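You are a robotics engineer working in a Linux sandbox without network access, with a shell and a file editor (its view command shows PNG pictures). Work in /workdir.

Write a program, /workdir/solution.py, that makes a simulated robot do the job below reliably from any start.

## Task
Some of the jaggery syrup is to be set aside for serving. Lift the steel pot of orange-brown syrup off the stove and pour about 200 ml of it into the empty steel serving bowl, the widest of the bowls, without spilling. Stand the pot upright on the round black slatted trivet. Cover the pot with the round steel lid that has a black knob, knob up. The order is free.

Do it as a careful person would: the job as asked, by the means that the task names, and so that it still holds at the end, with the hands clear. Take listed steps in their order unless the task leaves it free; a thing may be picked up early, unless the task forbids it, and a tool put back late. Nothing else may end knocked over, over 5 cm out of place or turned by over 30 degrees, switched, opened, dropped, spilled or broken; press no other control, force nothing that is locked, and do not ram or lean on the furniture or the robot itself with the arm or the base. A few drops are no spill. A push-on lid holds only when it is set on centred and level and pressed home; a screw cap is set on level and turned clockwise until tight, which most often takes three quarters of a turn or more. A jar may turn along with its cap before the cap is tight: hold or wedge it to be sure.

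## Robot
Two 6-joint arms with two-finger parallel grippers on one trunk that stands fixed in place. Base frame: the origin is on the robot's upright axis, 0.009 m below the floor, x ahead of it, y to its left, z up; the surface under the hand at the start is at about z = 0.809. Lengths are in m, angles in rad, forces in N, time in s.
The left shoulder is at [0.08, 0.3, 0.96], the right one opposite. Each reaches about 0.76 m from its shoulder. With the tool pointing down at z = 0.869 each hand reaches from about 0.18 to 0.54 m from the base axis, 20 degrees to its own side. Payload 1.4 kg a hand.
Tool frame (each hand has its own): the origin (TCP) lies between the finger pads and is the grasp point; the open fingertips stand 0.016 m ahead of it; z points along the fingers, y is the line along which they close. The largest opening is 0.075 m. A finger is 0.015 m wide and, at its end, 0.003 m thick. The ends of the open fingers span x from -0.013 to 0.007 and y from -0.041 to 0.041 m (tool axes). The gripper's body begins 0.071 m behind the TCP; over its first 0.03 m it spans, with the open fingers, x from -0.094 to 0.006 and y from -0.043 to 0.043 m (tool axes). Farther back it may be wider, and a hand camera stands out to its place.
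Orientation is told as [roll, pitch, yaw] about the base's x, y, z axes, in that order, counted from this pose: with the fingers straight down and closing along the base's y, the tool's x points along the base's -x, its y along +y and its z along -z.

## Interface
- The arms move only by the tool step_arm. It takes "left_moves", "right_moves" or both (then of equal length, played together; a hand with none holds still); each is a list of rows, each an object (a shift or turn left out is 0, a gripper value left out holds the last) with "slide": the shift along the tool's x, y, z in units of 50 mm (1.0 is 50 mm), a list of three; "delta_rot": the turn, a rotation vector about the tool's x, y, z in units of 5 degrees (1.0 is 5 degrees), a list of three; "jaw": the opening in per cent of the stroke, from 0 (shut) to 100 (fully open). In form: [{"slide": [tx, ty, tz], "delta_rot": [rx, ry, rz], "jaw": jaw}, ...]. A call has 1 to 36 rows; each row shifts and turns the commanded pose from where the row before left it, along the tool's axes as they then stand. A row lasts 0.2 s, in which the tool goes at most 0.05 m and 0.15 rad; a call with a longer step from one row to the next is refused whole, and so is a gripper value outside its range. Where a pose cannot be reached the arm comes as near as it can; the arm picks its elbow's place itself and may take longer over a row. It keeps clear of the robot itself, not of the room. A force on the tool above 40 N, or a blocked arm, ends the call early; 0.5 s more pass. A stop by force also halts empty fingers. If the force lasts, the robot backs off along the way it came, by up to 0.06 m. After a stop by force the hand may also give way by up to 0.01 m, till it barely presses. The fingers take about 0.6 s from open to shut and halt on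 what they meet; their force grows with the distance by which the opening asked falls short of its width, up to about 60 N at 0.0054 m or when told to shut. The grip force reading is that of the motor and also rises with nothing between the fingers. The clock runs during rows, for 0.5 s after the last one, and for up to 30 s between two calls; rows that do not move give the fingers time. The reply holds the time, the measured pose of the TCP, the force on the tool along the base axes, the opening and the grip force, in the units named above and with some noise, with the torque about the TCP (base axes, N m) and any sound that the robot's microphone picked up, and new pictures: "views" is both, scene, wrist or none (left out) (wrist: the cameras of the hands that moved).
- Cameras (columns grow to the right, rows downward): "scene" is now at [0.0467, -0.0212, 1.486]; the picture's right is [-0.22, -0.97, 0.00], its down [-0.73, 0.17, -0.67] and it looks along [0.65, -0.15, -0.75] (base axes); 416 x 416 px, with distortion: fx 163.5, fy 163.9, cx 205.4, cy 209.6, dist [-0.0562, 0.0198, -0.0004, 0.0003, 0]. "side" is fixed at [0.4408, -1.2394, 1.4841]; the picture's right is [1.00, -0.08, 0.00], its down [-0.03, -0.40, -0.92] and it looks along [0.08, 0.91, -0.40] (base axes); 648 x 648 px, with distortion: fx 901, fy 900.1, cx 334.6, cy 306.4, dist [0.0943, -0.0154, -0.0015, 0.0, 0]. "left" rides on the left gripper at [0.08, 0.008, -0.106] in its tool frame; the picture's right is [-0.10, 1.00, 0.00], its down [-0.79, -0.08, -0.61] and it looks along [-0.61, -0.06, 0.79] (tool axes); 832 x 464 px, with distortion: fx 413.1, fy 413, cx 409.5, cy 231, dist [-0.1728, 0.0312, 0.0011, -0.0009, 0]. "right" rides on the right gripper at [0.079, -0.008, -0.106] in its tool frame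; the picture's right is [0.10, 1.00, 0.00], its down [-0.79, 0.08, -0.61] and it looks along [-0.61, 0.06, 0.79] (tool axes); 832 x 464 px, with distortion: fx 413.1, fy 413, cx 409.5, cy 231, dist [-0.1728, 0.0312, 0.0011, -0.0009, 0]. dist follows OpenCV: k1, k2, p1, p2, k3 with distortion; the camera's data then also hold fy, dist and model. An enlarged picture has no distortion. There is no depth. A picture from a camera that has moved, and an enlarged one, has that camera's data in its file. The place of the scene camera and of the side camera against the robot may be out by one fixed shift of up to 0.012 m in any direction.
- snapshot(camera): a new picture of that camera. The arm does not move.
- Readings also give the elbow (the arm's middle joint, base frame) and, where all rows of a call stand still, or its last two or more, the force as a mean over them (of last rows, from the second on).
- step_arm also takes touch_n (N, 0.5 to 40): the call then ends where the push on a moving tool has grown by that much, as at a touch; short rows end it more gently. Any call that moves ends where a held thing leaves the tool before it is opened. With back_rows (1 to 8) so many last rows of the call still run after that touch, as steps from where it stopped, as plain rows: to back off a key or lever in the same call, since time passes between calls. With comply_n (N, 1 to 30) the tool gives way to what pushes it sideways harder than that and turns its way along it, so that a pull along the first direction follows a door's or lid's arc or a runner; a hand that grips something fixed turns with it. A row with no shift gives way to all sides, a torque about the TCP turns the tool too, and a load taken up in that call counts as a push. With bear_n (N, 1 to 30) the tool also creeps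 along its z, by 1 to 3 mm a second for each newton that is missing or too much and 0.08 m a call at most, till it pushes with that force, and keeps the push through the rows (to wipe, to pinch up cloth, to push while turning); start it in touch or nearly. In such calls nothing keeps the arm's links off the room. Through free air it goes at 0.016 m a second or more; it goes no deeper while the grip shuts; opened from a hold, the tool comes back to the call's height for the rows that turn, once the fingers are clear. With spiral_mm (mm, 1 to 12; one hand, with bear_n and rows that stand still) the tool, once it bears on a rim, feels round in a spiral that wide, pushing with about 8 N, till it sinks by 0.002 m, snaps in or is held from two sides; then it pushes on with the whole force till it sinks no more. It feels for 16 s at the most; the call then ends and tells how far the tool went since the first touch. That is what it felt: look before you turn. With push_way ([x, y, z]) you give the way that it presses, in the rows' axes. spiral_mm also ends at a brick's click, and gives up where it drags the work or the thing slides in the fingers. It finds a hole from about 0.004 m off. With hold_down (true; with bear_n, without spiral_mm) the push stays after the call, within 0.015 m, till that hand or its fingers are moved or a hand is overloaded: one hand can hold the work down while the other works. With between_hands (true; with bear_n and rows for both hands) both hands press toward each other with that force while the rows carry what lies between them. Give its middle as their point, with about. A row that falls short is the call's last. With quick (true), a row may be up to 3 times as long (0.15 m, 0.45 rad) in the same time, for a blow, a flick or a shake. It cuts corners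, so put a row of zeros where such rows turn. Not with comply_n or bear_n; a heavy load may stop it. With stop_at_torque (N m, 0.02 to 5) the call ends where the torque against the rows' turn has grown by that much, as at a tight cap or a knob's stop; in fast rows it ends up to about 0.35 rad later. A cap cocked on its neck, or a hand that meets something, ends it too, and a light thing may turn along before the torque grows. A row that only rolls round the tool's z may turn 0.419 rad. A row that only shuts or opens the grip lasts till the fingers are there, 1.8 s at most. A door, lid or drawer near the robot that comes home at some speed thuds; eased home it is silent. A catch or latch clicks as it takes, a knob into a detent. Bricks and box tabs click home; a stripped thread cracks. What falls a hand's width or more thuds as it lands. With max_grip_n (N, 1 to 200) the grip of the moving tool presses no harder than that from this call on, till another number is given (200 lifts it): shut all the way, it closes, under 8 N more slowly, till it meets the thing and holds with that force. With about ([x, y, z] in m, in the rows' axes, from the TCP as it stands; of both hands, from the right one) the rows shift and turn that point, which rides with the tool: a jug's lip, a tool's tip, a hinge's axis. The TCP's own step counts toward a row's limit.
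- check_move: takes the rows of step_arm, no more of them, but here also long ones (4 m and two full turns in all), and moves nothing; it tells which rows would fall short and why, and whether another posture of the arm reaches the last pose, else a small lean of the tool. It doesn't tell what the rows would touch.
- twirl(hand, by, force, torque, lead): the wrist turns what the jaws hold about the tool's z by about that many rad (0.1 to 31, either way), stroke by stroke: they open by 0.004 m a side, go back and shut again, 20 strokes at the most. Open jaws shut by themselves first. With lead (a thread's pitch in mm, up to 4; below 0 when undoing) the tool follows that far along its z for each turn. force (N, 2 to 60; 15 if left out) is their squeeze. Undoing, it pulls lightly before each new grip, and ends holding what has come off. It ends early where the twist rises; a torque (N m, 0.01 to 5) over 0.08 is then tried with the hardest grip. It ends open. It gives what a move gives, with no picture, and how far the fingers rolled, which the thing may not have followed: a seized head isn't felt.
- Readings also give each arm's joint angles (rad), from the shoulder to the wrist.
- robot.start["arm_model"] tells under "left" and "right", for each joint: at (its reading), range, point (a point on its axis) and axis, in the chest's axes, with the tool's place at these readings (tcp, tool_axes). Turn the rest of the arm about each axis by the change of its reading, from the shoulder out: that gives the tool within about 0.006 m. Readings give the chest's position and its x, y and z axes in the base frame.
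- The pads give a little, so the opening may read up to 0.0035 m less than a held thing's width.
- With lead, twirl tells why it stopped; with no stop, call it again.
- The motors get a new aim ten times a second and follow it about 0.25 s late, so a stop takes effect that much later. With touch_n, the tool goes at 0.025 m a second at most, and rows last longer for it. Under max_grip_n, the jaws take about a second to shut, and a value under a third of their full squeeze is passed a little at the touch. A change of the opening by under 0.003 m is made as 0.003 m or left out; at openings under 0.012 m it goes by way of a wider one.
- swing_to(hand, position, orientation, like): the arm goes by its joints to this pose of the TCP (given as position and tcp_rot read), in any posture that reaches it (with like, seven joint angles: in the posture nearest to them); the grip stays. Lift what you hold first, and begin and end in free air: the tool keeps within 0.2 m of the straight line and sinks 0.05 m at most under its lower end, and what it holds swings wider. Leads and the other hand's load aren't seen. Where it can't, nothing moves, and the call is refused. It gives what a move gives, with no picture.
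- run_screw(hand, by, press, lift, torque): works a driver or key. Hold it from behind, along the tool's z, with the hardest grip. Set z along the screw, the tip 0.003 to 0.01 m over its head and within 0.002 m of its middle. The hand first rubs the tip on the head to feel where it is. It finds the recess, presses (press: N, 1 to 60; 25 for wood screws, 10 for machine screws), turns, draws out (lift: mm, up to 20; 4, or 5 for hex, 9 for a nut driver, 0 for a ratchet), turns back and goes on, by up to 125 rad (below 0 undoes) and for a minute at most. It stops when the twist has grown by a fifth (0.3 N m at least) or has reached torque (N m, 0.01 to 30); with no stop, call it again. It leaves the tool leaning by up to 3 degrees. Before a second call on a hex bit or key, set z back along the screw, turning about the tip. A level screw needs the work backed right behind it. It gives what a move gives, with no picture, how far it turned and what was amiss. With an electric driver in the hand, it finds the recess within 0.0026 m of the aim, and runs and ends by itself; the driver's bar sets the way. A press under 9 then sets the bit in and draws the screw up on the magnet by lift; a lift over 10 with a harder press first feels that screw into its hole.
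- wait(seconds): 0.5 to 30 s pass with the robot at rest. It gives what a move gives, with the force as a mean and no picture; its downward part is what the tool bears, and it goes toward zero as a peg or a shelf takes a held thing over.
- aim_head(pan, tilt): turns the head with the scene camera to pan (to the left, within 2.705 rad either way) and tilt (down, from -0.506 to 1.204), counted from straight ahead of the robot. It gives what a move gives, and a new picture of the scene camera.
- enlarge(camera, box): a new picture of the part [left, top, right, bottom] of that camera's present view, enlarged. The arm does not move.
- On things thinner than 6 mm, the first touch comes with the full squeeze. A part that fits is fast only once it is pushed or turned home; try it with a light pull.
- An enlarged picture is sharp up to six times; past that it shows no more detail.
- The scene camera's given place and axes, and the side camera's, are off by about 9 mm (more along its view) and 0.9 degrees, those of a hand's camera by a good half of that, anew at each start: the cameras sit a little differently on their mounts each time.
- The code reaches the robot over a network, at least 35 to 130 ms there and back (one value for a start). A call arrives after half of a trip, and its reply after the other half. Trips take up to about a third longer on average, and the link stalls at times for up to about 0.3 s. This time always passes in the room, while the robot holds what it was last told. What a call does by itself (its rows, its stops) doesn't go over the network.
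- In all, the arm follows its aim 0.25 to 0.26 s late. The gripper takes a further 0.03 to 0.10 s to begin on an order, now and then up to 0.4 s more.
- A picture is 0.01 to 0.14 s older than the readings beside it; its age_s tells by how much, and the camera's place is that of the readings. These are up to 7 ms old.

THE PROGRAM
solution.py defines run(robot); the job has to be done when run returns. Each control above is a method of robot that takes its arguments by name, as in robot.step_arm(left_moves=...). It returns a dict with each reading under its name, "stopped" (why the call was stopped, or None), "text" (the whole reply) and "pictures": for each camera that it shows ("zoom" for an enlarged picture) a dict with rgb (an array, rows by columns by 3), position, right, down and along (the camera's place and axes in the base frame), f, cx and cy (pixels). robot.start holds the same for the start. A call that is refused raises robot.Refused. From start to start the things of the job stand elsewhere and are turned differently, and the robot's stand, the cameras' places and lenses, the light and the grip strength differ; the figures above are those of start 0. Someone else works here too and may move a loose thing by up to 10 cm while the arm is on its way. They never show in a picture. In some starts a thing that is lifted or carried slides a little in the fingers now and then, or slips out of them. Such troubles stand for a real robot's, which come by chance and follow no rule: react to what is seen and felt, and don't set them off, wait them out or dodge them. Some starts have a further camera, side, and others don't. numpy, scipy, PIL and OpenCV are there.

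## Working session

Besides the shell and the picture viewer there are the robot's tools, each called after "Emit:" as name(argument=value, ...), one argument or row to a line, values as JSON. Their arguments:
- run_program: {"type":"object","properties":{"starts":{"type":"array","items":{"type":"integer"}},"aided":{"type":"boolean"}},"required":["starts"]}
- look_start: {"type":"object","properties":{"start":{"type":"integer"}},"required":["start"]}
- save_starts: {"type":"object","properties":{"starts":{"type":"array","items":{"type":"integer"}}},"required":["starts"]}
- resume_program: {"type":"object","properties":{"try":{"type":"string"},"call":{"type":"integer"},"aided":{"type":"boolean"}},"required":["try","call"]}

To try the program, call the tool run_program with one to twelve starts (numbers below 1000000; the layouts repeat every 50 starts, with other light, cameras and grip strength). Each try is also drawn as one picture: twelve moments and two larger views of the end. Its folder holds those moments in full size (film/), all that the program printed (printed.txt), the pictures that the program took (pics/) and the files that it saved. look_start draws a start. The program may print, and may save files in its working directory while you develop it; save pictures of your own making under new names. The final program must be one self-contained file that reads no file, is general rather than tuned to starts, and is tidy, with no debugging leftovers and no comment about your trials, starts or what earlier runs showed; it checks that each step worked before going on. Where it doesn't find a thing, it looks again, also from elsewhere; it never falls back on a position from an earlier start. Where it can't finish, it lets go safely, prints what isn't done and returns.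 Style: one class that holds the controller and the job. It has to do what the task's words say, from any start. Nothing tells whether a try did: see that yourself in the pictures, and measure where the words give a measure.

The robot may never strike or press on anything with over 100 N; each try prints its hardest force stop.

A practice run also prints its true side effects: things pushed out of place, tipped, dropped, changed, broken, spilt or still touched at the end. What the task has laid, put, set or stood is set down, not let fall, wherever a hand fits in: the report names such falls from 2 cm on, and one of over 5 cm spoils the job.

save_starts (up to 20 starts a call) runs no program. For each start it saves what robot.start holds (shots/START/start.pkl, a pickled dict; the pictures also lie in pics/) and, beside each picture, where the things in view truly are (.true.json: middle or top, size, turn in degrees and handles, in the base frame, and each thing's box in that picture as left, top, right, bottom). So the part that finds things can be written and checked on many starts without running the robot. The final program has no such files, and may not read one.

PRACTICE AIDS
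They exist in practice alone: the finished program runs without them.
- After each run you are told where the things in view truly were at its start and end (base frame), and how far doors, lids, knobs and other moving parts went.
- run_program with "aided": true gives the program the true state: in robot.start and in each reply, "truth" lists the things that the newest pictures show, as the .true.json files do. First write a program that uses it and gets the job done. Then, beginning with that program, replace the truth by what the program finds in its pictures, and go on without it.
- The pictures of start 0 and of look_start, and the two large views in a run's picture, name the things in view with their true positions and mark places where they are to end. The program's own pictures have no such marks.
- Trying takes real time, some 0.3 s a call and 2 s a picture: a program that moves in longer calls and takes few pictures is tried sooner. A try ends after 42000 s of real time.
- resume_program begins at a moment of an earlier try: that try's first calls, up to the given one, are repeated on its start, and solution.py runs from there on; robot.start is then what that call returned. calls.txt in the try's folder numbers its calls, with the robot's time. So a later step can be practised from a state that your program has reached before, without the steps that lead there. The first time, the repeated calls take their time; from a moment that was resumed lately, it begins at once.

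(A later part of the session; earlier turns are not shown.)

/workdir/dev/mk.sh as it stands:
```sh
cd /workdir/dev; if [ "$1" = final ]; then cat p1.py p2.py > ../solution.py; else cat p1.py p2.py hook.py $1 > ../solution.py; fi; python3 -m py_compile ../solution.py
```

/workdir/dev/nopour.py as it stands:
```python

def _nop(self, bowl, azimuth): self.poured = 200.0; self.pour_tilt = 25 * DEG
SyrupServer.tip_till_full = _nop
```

View /workdir/runs/032_start53/film.png

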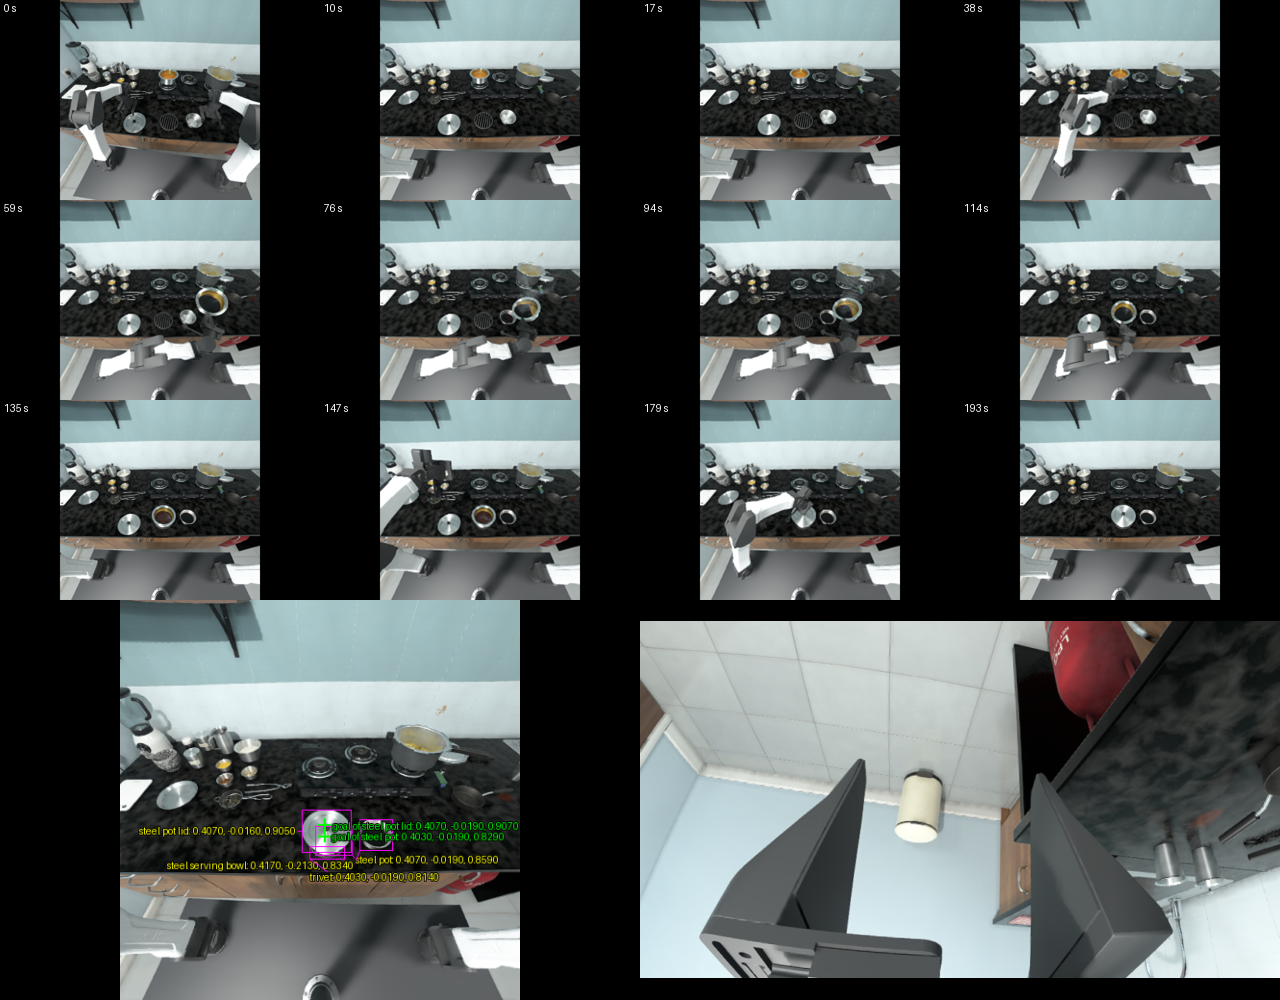

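```bash
cd /workdir; (cat dev/nopour.py; echo 'FIRM_GAP = 0.002') > dev/exp_regrasp.py; sh dev/mk.sh exp_regrasp.py
```

```text
(no output)
```

Emit:
run_program(
  starts=[68,8,104],
  aided=true,
)

```text
start 68: the program ran to its end; ended at 325 s after 240 calls; force stops 1, the hardest at 42 N; side effects: serving bowl tipped; spilled 53 ml or g; serving bowl was pushed out of place; something was spilt; picture: runs/033_start68/film.png
truly, at the start (base frame, m): steel pot middle [0.811, -0.107, 0.977], turned -85.0 degrees; steel serving bowl middle [0.474, -0.392, 0.822], turned 70.0 degrees; trivet middle [0.5, -0.192, 0.803], turned 97.0 degrees; steel pot lid middle [0.428, 0.147, 0.808], turned -89.0 degrees; wire strainer middle [0.626, 0.242, 0.819], turned -82.0 degrees; rear burner knob middle [0.681, -0.343, 0.85], turned to 0.0 degrees (shut 0.0, open 170.0); left burner knob middle [0.667, -0.179, 0.85], turned to 0.0 degrees (shut 0.0, open 170.0); right burner knob middle [0.694, -0.508, 0.85], turned to 0.0 degrees (shut 0.0, open 170.0); pot tongs middle [0.735, 0.155, 0.8], turned -77.0 degrees; small steel bowl middle [0.761, 0.396, 0.814], turned -85.0 degrees; tongs arm middle [0.754, 0.145, 0.802], turned to 9.0 degrees (shut 0.0, open 32.0); steel plate middle [0.652, 0.618, 0.805], turned -85.0 degrees; small steel bowl middle [0.825, 0.281, 0.814], turned -85.0 degrees
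truly, at the end (base frame, m): steel pot middle [0.671, -0.091, 0.934], turned -48.0 degrees; steel serving bowl middle [0.478, -0.389, 0.847], turned 76.0 degrees; trivet middle [0.5, -0.192, 0.803], turned 97.0 degrees; steel pot lid middle [0.428, 0.147, 0.808], turned -89.0 degrees
truly, parts that move: rear burner knob turns from 0 (shut) to 170 (open) degrees: 0 at the start, 0 to 0 on the way, 0 at the end; left burner knob turns from 0 (shut) to 170 (open) degrees: 0 at the start, 0 to 0 on the way, 0 at the end; right burner knob turns from 0 (shut) to 170 (open) degrees: 0 at the start, 0 to 0 on the way, 0 at the end; tongs arm turns from 0 (shut) to 32 (open) degrees: 9 at the start, 9 to 9 on the way, 9 at the end
XX take_pot RuntimeError('the pot pries the fingers open')
XX pour RuntimeError('the pot pries the fingers open')
XX take_pot RuntimeError('the pot pries the fingers open')
XX pour RuntimeError('the pot pries the fingers open')
   !! 139 step_arm stopped in row 6 (left hand): the force on the tool passed its limit at 42 N (the readings are from after the stop); the commanded pose is now the measured one []
XX carry_over RuntimeError('stopped in row 6 (left hand): the force on the tool passed its limit at 42 N (the readings are from after the stop); the commanded pose is now the measured one')
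   !! 141 step_arm None ['left hand out of reach, approached as far as the arm can: row 16 (row 16: joint 4 at its end (1 is at the shoulder); short by 0.011 m and 0.017 rad)']
Not done, as the bowl is not to be seen: pour the syrup, stand the pot on the trivet, cover the pot.

start 8: the program ran to its end; ended at 319 s after 189 calls; force stops 0; side effects: none; picture: runs/033_start8/film.png
truly, at the start (base frame, m): steel pot middle [0.748, -0.098, 0.986], turned -91.0 degrees; steel serving bowl middle [0.418, -0.386, 0.831], turned 110.0 degrees; trivet middle [0.459, -0.092, 0.812], turned 62.0 degrees; steel pot lid middle [0.389, 0.189, 0.817], turned -22.0 degrees; rear burner knob middle [0.596, -0.32, 0.859], turned to 0.0 degrees (shut 0.0, open 170.0); wire strainer middle [0.597, 0.267, 0.828], turned -88.0 degrees; left burner knob middle [0.598, -0.155, 0.859], turned to 0.0 degrees (shut 0.0, open 170.0); right burner knob middle [0.593, -0.485, 0.859], turned to 0.0 degrees (shut 0.0, open 170.0); pot tongs middle [0.697, 0.17, 0.809], turned -83.0 degrees; tongs arm middle [0.716, 0.158, 0.811], turned to 9.0 degrees (shut 0.0, open 32.0); small steel bowl middle [0.747, 0.408, 0.823], turned -91.0 degrees; burner head middle [0.748, -0.098, 0.922], turned -91.0 degrees; pan support middle [0.75, -0.1, 0.928], turned -91.0 degrees; small steel bowl middle [0.8, 0.287, 0.823], turned -91.0 degrees; pan support middle [0.742, -0.548, 0.928], turned -91.0 degrees; steel plate middle [0.66, 0.639, 0.814], turned -91.0 degrees
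truly, at the end (base frame, m): steel pot middle [0.46, -0.095, 0.856], turned -66.0 degrees; steel serving bowl middle [0.418, -0.386, 0.831], turned 110.0 degrees; trivet middle [0.459, -0.092, 0.812], turned 62.0 degrees; steel pot lid middle [0.456, -0.094, 0.903], turned -48.0 degrees
truly, parts that move: rear burner knob turns from 0 (shut) to 170 (open) degrees: 0 at the start, 0 to 0 on the way, 0 at the end; left burner knob turns from 0 (shut) to 170 (open) degrees: 0 at the start, 0 to 0 on the way, 0 at the end; right burner knob turns from 0 (shut) to 170 (open) degrees: 0 at the start, 0 to 0 on the way, 0 at the end; tongs arm turns from 0 (shut) to 32 (open) degrees: 9 at the start, 9 to 9 on the way, 9 at the end; left vessel cupboard door turns from 0 (shut) to 108 (open) degrees: 0 at the start, 0 to 0 on the way, 0 at the end
XX take_pot RuntimeError('the pot pries the fingers open')
XX pour RuntimeError('the pot pries the fingers open')
XX take_pot RuntimeError('the pot pries the fingers open')
XX pour RuntimeError('the pot pries the fingers open')
XX take_pot RuntimeError('the pot pries the fingers open')
XX pour RuntimeError('the pot pries the fingers open')
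Done: about 200 ml are in the bowl, and the covered pot stands on the trivet.

start 104: the program ran to its end; ended at 397 s after 225 calls; force stops 0; side effects: none; picture: runs/033_start104/film.png
truly, at the start (base frame, m): steel pot middle [0.768, -0.028, 0.981], turned -93.0 degrees; steel serving bowl middle [0.417, -0.25, 0.826], turned 74.0 degrees; trivet middle [0.409, 0.047, 0.806], turned 145.0 degrees; steel pot lid middle [0.439, 0.32, 0.812], turned -91.0 degrees; rear burner knob middle [0.608, -0.246, 0.854], turned to 0.0 degrees (shut 0.0, open 170.0); right burner knob middle [0.6, -0.41, 0.854], turned to 0.0 degrees (shut 0.0, open 170.0); wire strainer middle [0.63, 0.341, 0.823], turned -90.0 degrees; left burner knob middle [0.616, -0.081, 0.854], turned to 0.0 degrees (shut 0.0, open 170.0); pot tongs middle [0.726, 0.241, 0.804], turned -85.0 degrees; tongs arm middle [0.745, 0.228, 0.806], turned to 9.0 degrees (shut 0.0, open 32.0); pressure cooker middle [0.719, -0.535, 1.002], turned -115.0 degrees; small steel bowl middle [0.833, 0.354, 0.818], turned -93.0 degrees
truly, at the end (base frame, m): steel pot middle [0.413, 0.046, 0.851], turned -75.0 degrees; steel serving bowl middle [0.417, -0.25, 0.826], turned 74.0 degrees; trivet middle [0.41, 0.047, 0.806], turned 145.0 degrees; steel pot lid middle [0.411, 0.046, 0.897], turned -132.0 degrees
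truly, parts that move: rear burner knob turns from 0 (shut) to 170 (open) degrees: 0 at the start, 0 to 0 on the way, 0 at the end; right burner knob turns from 0 (shut) to 170 (open) degrees: 0 at the start, 0 to 0 on the way, 0 at the end; left burner knob turns from 0 (shut) to 170 (open) degrees: 0 at the start, 0 to 0 on the way, 0 at the end; tongs arm turns from 0 (shut) to 32 (open) degrees: 9 at the start, 9 to 9 on the way, 9 at the end; left vessel cupboard door turns from 0 (shut) to 108 (open) degrees: 0 at the start, 0 to 0 on the way, 0 at the end
XX pour RuntimeError('the pot pries the fingers open')
   !! 115 step_arm stopped in row 10 (left hand): the held thing left the tool; the commanded pose is now the measured one []
XX take_pot RuntimeError('the load left the fingers')
XX pour RuntimeError('the load left the fingers')
   !! 188 step_arm stopped in row 5 (left hand): the held thing left the tool; the commanded pose is now the measured one []
XX take_lid RuntimeError('the load left the fingers')
XX cover_pot RuntimeError('the load left the fingers')
Done: about 200 ml are in the bowl, and the covered pot stands on the trivet.
```

```bash
cd /workdir; grep -E 'grasp #|DROOP pot|fit pot' runs/033_start68/log.txt | head -40 | sed -E 's/ n \[[^]]*\]//; s/ \[0\.9[0-9]*, 1[^]]*\]$//' | cut -c1-130 | grep -E 'grasp|DROOP'| tr '\n' ';'; echo; grep -B22 -A12 -m1 'passed its limit' runs/033_start68/log.txt | sed -E 's/ s \[[^]]*\]//' | cut -c1-190
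```

```text
>> grasp # 30 ['pot', np.float64(-0.7504915783575618)];  DROOP pot 1 gap 0.0026 force 55.3;  DROOP pot 3 gap 0.0026 force 54.8;  DROOP pot 4 gap 0.0026 force 55.3;  DROOP pot 3 gap 0.0026 force 55.4;>> grasp # 62 ['pot', np.float64(-0.4799655442984406)];  DROOP pot 1 gap 0.0026 force 55.4;  DROOP pot 4 gap 0.0026 force 54.6;  DROOP pot 4 gap 0.0026 force 55.3;  DROOP pot 4 gap 0.0026 force 55.5;>> grasp # 92 ['pot', np.float64(-0.6283185307179586)];  DROOP pot 4 gap 0.0029 force 54.8;  DROOP pot 5 gap 0.0031 force 55.6;  DROOP pot 4 gap 0.0031 force 55.4;
  #125 fit pot [0.8001 -0.0794 1.0265] d [6 -11 -10] n [-9.7 10.3] lean 14.2 seen 0.84 TRUE [0.794, -0.091, 1.001] tilt 15 yaw -94.0 [0.933, 1.069]
  DROOP pot 4 gap 0.0029 force 54.6
    #126 mv l t223.5 to [0.716 -0.006 1.036] room 19 err [0 -0 -7] dq [0.1 0.5 0.3 -0.2 0.2 -0.2] W 8.2 F [5.1, -2.5, -7.6] gap 0.0029
  #127 fit pot [0.7939 -0.0705 1.0284] d [0 -1 -1] n [-12.6 11.8] lean 17.4 seen 0.84 TRUE [0.79, -0.083, 1.003] tilt 18 yaw -94.0 [0.929, 1.078]
  DROOP pot 4 gap 0.0029 force 54.8
>> carry_over # 127 [-0.4842380368178327]
    #128 mv l t225.3 to [0.716 -0.006 1.063] room 22 err [2 0 -10] dq [-0.1 0.3 0.2 1.1 -0 -0.1] W 8.6 F [-0.8, 1.4, -12.6] gap 0.0029
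    #129 mv l t228.3 to [0.58 0.026 1.066] room 3 err [1 -2 1] dq [-0.1 0.5 -0.5 -0.5 -0.4 0.2] W 8.3 F [5.8, -3.3, -11.0] gap 0.0029
  #130 fit pot [0.6737 -0.0194 1.0673] d [2 3 2] n [-14.8 6.4] lean 16.2 seen 0.75 TRUE [0.671, -0.03, 1.042] tilt 17 yaw -79.0 [0.969, 1.114]
  DROOP pot 4 gap 0.0029 force 54.9
  #131 fit bowl [0.4819 -0.3813 0.8413] d [0 0 -0] n [0 -0] lean 0.0 seen 0.98 TRUE [0.474, -0.392, 0.822] tilt 0 yaw 70.0 [0.795, 0.85]
>> carry_over # 131 [np.float64(-1.103089389146187)]
    #132 mv l t232.7 to [0.364 -0.373 1.061] room 15 err [-2 -1 -1] dq [0.2 -0.1 0.1 0.3 -0 0.4] W 8.5 F [-4.9, 10.7, -8.4] gap 0.0029
  #133 fit pot [0.408 -0.4506 1.0513] d [-10 3 -11] n [-8.3 15.7] lean 17.8 seen 0.94 TRUE [0.403, -0.47, 1.025] tilt 18 yaw -115.0 [0.951, 1.099]
  DROOP pot 4 gap 0.0029 force 55.4
    #134 mv l t235.4 to [0.374 -0.376 0.99] room 10 err [2 1 4] dq [-0.2 0.2 -0.6 -0.3 0 -0.1] W 8.3 F [-6.3, 16.5, -3.8] gap 0.0029
  #135 fit pot [0.421 -0.4497 0.9862] d [-2 0 0] n [-8.1 16.5] lean 18.5 seen 0.89 TRUE [0.416, -0.47, 0.96] tilt 19 yaw -115.0 [0.885, 1.036]
  DROOP pot 5 gap 0.0029 force 54.8
>> tip_back # 135 [np.float64(-1.103089389146187)]
    #136 mv l t238.0 to [0.369 -0.377 0.986] room 19 err [1 -0 -9] dq [-0.1 0.9 -0.4 0.3 0.2 0.1] W 8.5 F [6.7, -22.4, -14.4] gap 0.0029
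    #138 mv l t244.0 to [0.376 -0.376 0.989] room 8 err [-1 -0 7] dq [0.1 -0 -0.6 -0.4 -0.1 -0.3] W 8.1 F [-6.4, 17.3, -3.7] gap 0.0029
>> carry_over # 138 [-0.4842380368178327]
   !! 139 step_arm stopped in row 6 (left hand): the force on the tool passed its limit at 42 N (the readings are from after the stop); the commanded pose is now the measured one []
    #139 mv l t245.6 to [0.374 -0.376 1.072] room 8 err [-7 -11 -156] dq [0.6 9 2.8 4.2 -1.1 0.8] W 8.1 F [-4.9, 11.0, -3.2] gap 0.0029
XX carry_over RuntimeError('stopped in row 6 (left hand): the force on the tool passed its limit at 42 N (the readings are from after the stop); the commanded pose is now the measured one')
>> carry_over # 139 [-0.4842380368178327]
    #140 mv l t249.2 to [0.368 -0.39 1.078] room 1 err [-12 56 77] dq [-0.4 -16.3 25.6 -22.2 0.8 -1.4] W 3.3 F [0.2, -0.2, -8.9] gap 0.0029
   !! 141 step_arm None ['left hand out of reach, approached as far as the arm can: row 16 (row 16: joint 4 at its end (1 is at the shoulder); short by 0.011 m and 0.017 rad)']
    #141 mv l t253.0 to [0.59 0.018 1.072] room 2 err [1 7 14] dq [0.3 -0.3 -1.3 -2.1 3.6 7.1] W 3.3 F [5.5, -3.2, -10.3] gap 0.0029
    #142 mv l t254.8 to [0.59 0.018 1.072] room 2 err [2 0 3] dq [0.6 -0.4 -1.2 0.8 2.8 7.3] W 4.8 F [-5.6, 4.0, -6.5] gap 0.0029
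  #143 fit pot [0.6864 -0.0192 1.0824] d [13 -2 15] n [-13.6 15.8] lean 21.1 seen 0.81 TRUE [0.682, -0.035, 1.058] tilt 22 yaw -78.0 [0.978, 1.137]
  DROOP pot 4 gap 0.0029 force 55.0
  #144 fit bowl [0.4859 -0.3945 0.8413] d [4 -13 0] n [0 -0] lean 0.0 seen 0.12 TRUE [0.478, -0.389, 0.847] tilt 72 yaw 76.0 [0.767, 0.927]
  #146 fit bowl [0.4892 -0.4106 0.8397] d [-5 -7 -2] n [0.4 0.5] lean 0.7 seen 0.22 TRUE [0.478, -0.389, 0.847] tilt 72 yaw 76.0 [0.767, 0.927]
  #147 fit bowl [0.3923 0.1393 0.8441] d [0 3 2] n [0.5 0.1] lean 0.5 seen 0.19 TRUE [0.478, -0.389, 0.847] tilt 72 yaw 76.0 [0.767, 0.927]
```

```bash
cd /workdir; grep -B6 -A9 -m1 'left the tool' runs/033_start104/log.txt | sed -E 's/ dq \[[^]]*\] s \[[^]]*\]//' | cut -c1-170;  grep -E 'grasp #|DROOP pot' runs/033_start104/log.txt | tr '\n' ';' | cut -c1-900
```

```text
    #109 mv l t199.7 to [0.698 -0.01 1.004] room 25 err [-1 -2 2] W 0.0 F [-9.1, 4.9, 0.0] gap 0.0377
    #111 mv l t203.2 to [0.705 -0.013 1.004] room 25 err [-2 -2 3] W 0.0 F [-15.2, 8.4, 0.9] gap 0.0117
>> grasp # 111 ['pot', np.float64(-0.35779249665883756)]
  #113 fit pot [0.7808 -0.0254 1.0151] d [6 -2 0] n [0.2 -0] lean 0.2 seen 0.59 TRUE [0.778, -0.041, 0.981] tilt 0 yaw -96.0 [0.943, 1.019]
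>> take_weight # 113 []
    #114 mv l t206.8 to [0.703 -0.015 1.013] room 26 err [2 0 5] W 8.5 F [7.4, -4.7, -11.9] gap 0.0028
   !! 115 step_arm stopped in row 10 (left hand): the held thing left the tool; the commanded pose is now the measured one []
    #115 mv l t209.8 to [0.683 -0.007 1.012] room 22 err [-8 7 102] W 0.0 F [0.2, 0.3, 0.6] gap 0.0
XX take_pot RuntimeError('the load left the fingers')
XX pour RuntimeError('the load left the fingers')
>> park # 115 []
>> pour # 116 []
>> take_pot # 116 []
  #118 fit pot [0.7532 -0.0117 1.0157] d [-5 -4 1] n [-0.2 0] lean 0.2 seen 0.86 TRUE [0.752, -0.027, 0.981] tilt 0 yaw -93.0 [0.944, 1.018]
    #120 mv l t222.6 to [0.498 0.103 1.15] room 56 err [2 -3 -0] W 0.0 F [-0.8, 1.4, 0.2] gap 0.075
    #121 mv l t227.2 to [0.61 0.084 1.079] room 24 err [-1 0 -0] W 0.0 F [-1.1, 1.0, 2.5] gap 0.075
>> grasp # 27 ['pot', np.float64(-0.35779249665883756)];  DROOP pot 3 gap 0.0028 force 54.4;  DROOP pot 3 gap 0.0028 force 53.8;>> grasp # 54 ['pot', np.float64(-0.4799655442984406)];  DROOP pot 5 gap 0.003 force 54.3;  DROOP pot 5 gap 0.003 force 54.3;  DROOP pot 5 gap 0.003 force 54.4;>> grasp # 84 ['pot', np.float64(-0.23561944901923448)];  DROOP pot 4 gap 0.003 force 54.0;  DROOP pot 4 gap 0.003 force 53.9;  DROOP pot 4 gap 0.003 force 53.9;>> grasp # 111 ['pot', np.float64(-0.35779249665883756)];>> grasp # 128 ['pot', np.float64(-0.35779249665883756)];  DROOP pot 3 gap 0.0028 force 53.5;  DROOP pot 3 gap 0.0028 force 54.3;  DROOP pot 3 gap 0.0028 force 53.9;  DROOP pot 3 gap 0.0028 force 54.1;  DROOP pot 3 gap 0.0028 force 54.4;  DROOP pot 3 gap 0.0028 force 54.1;  DROOP pot 3 gap 0.0028 force 53.9;  DROOP pot 3 gap 0.0028 force 54.3;  DROOP pot 3 gap 0.0028 force 54.0;>> grasp # 18
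```

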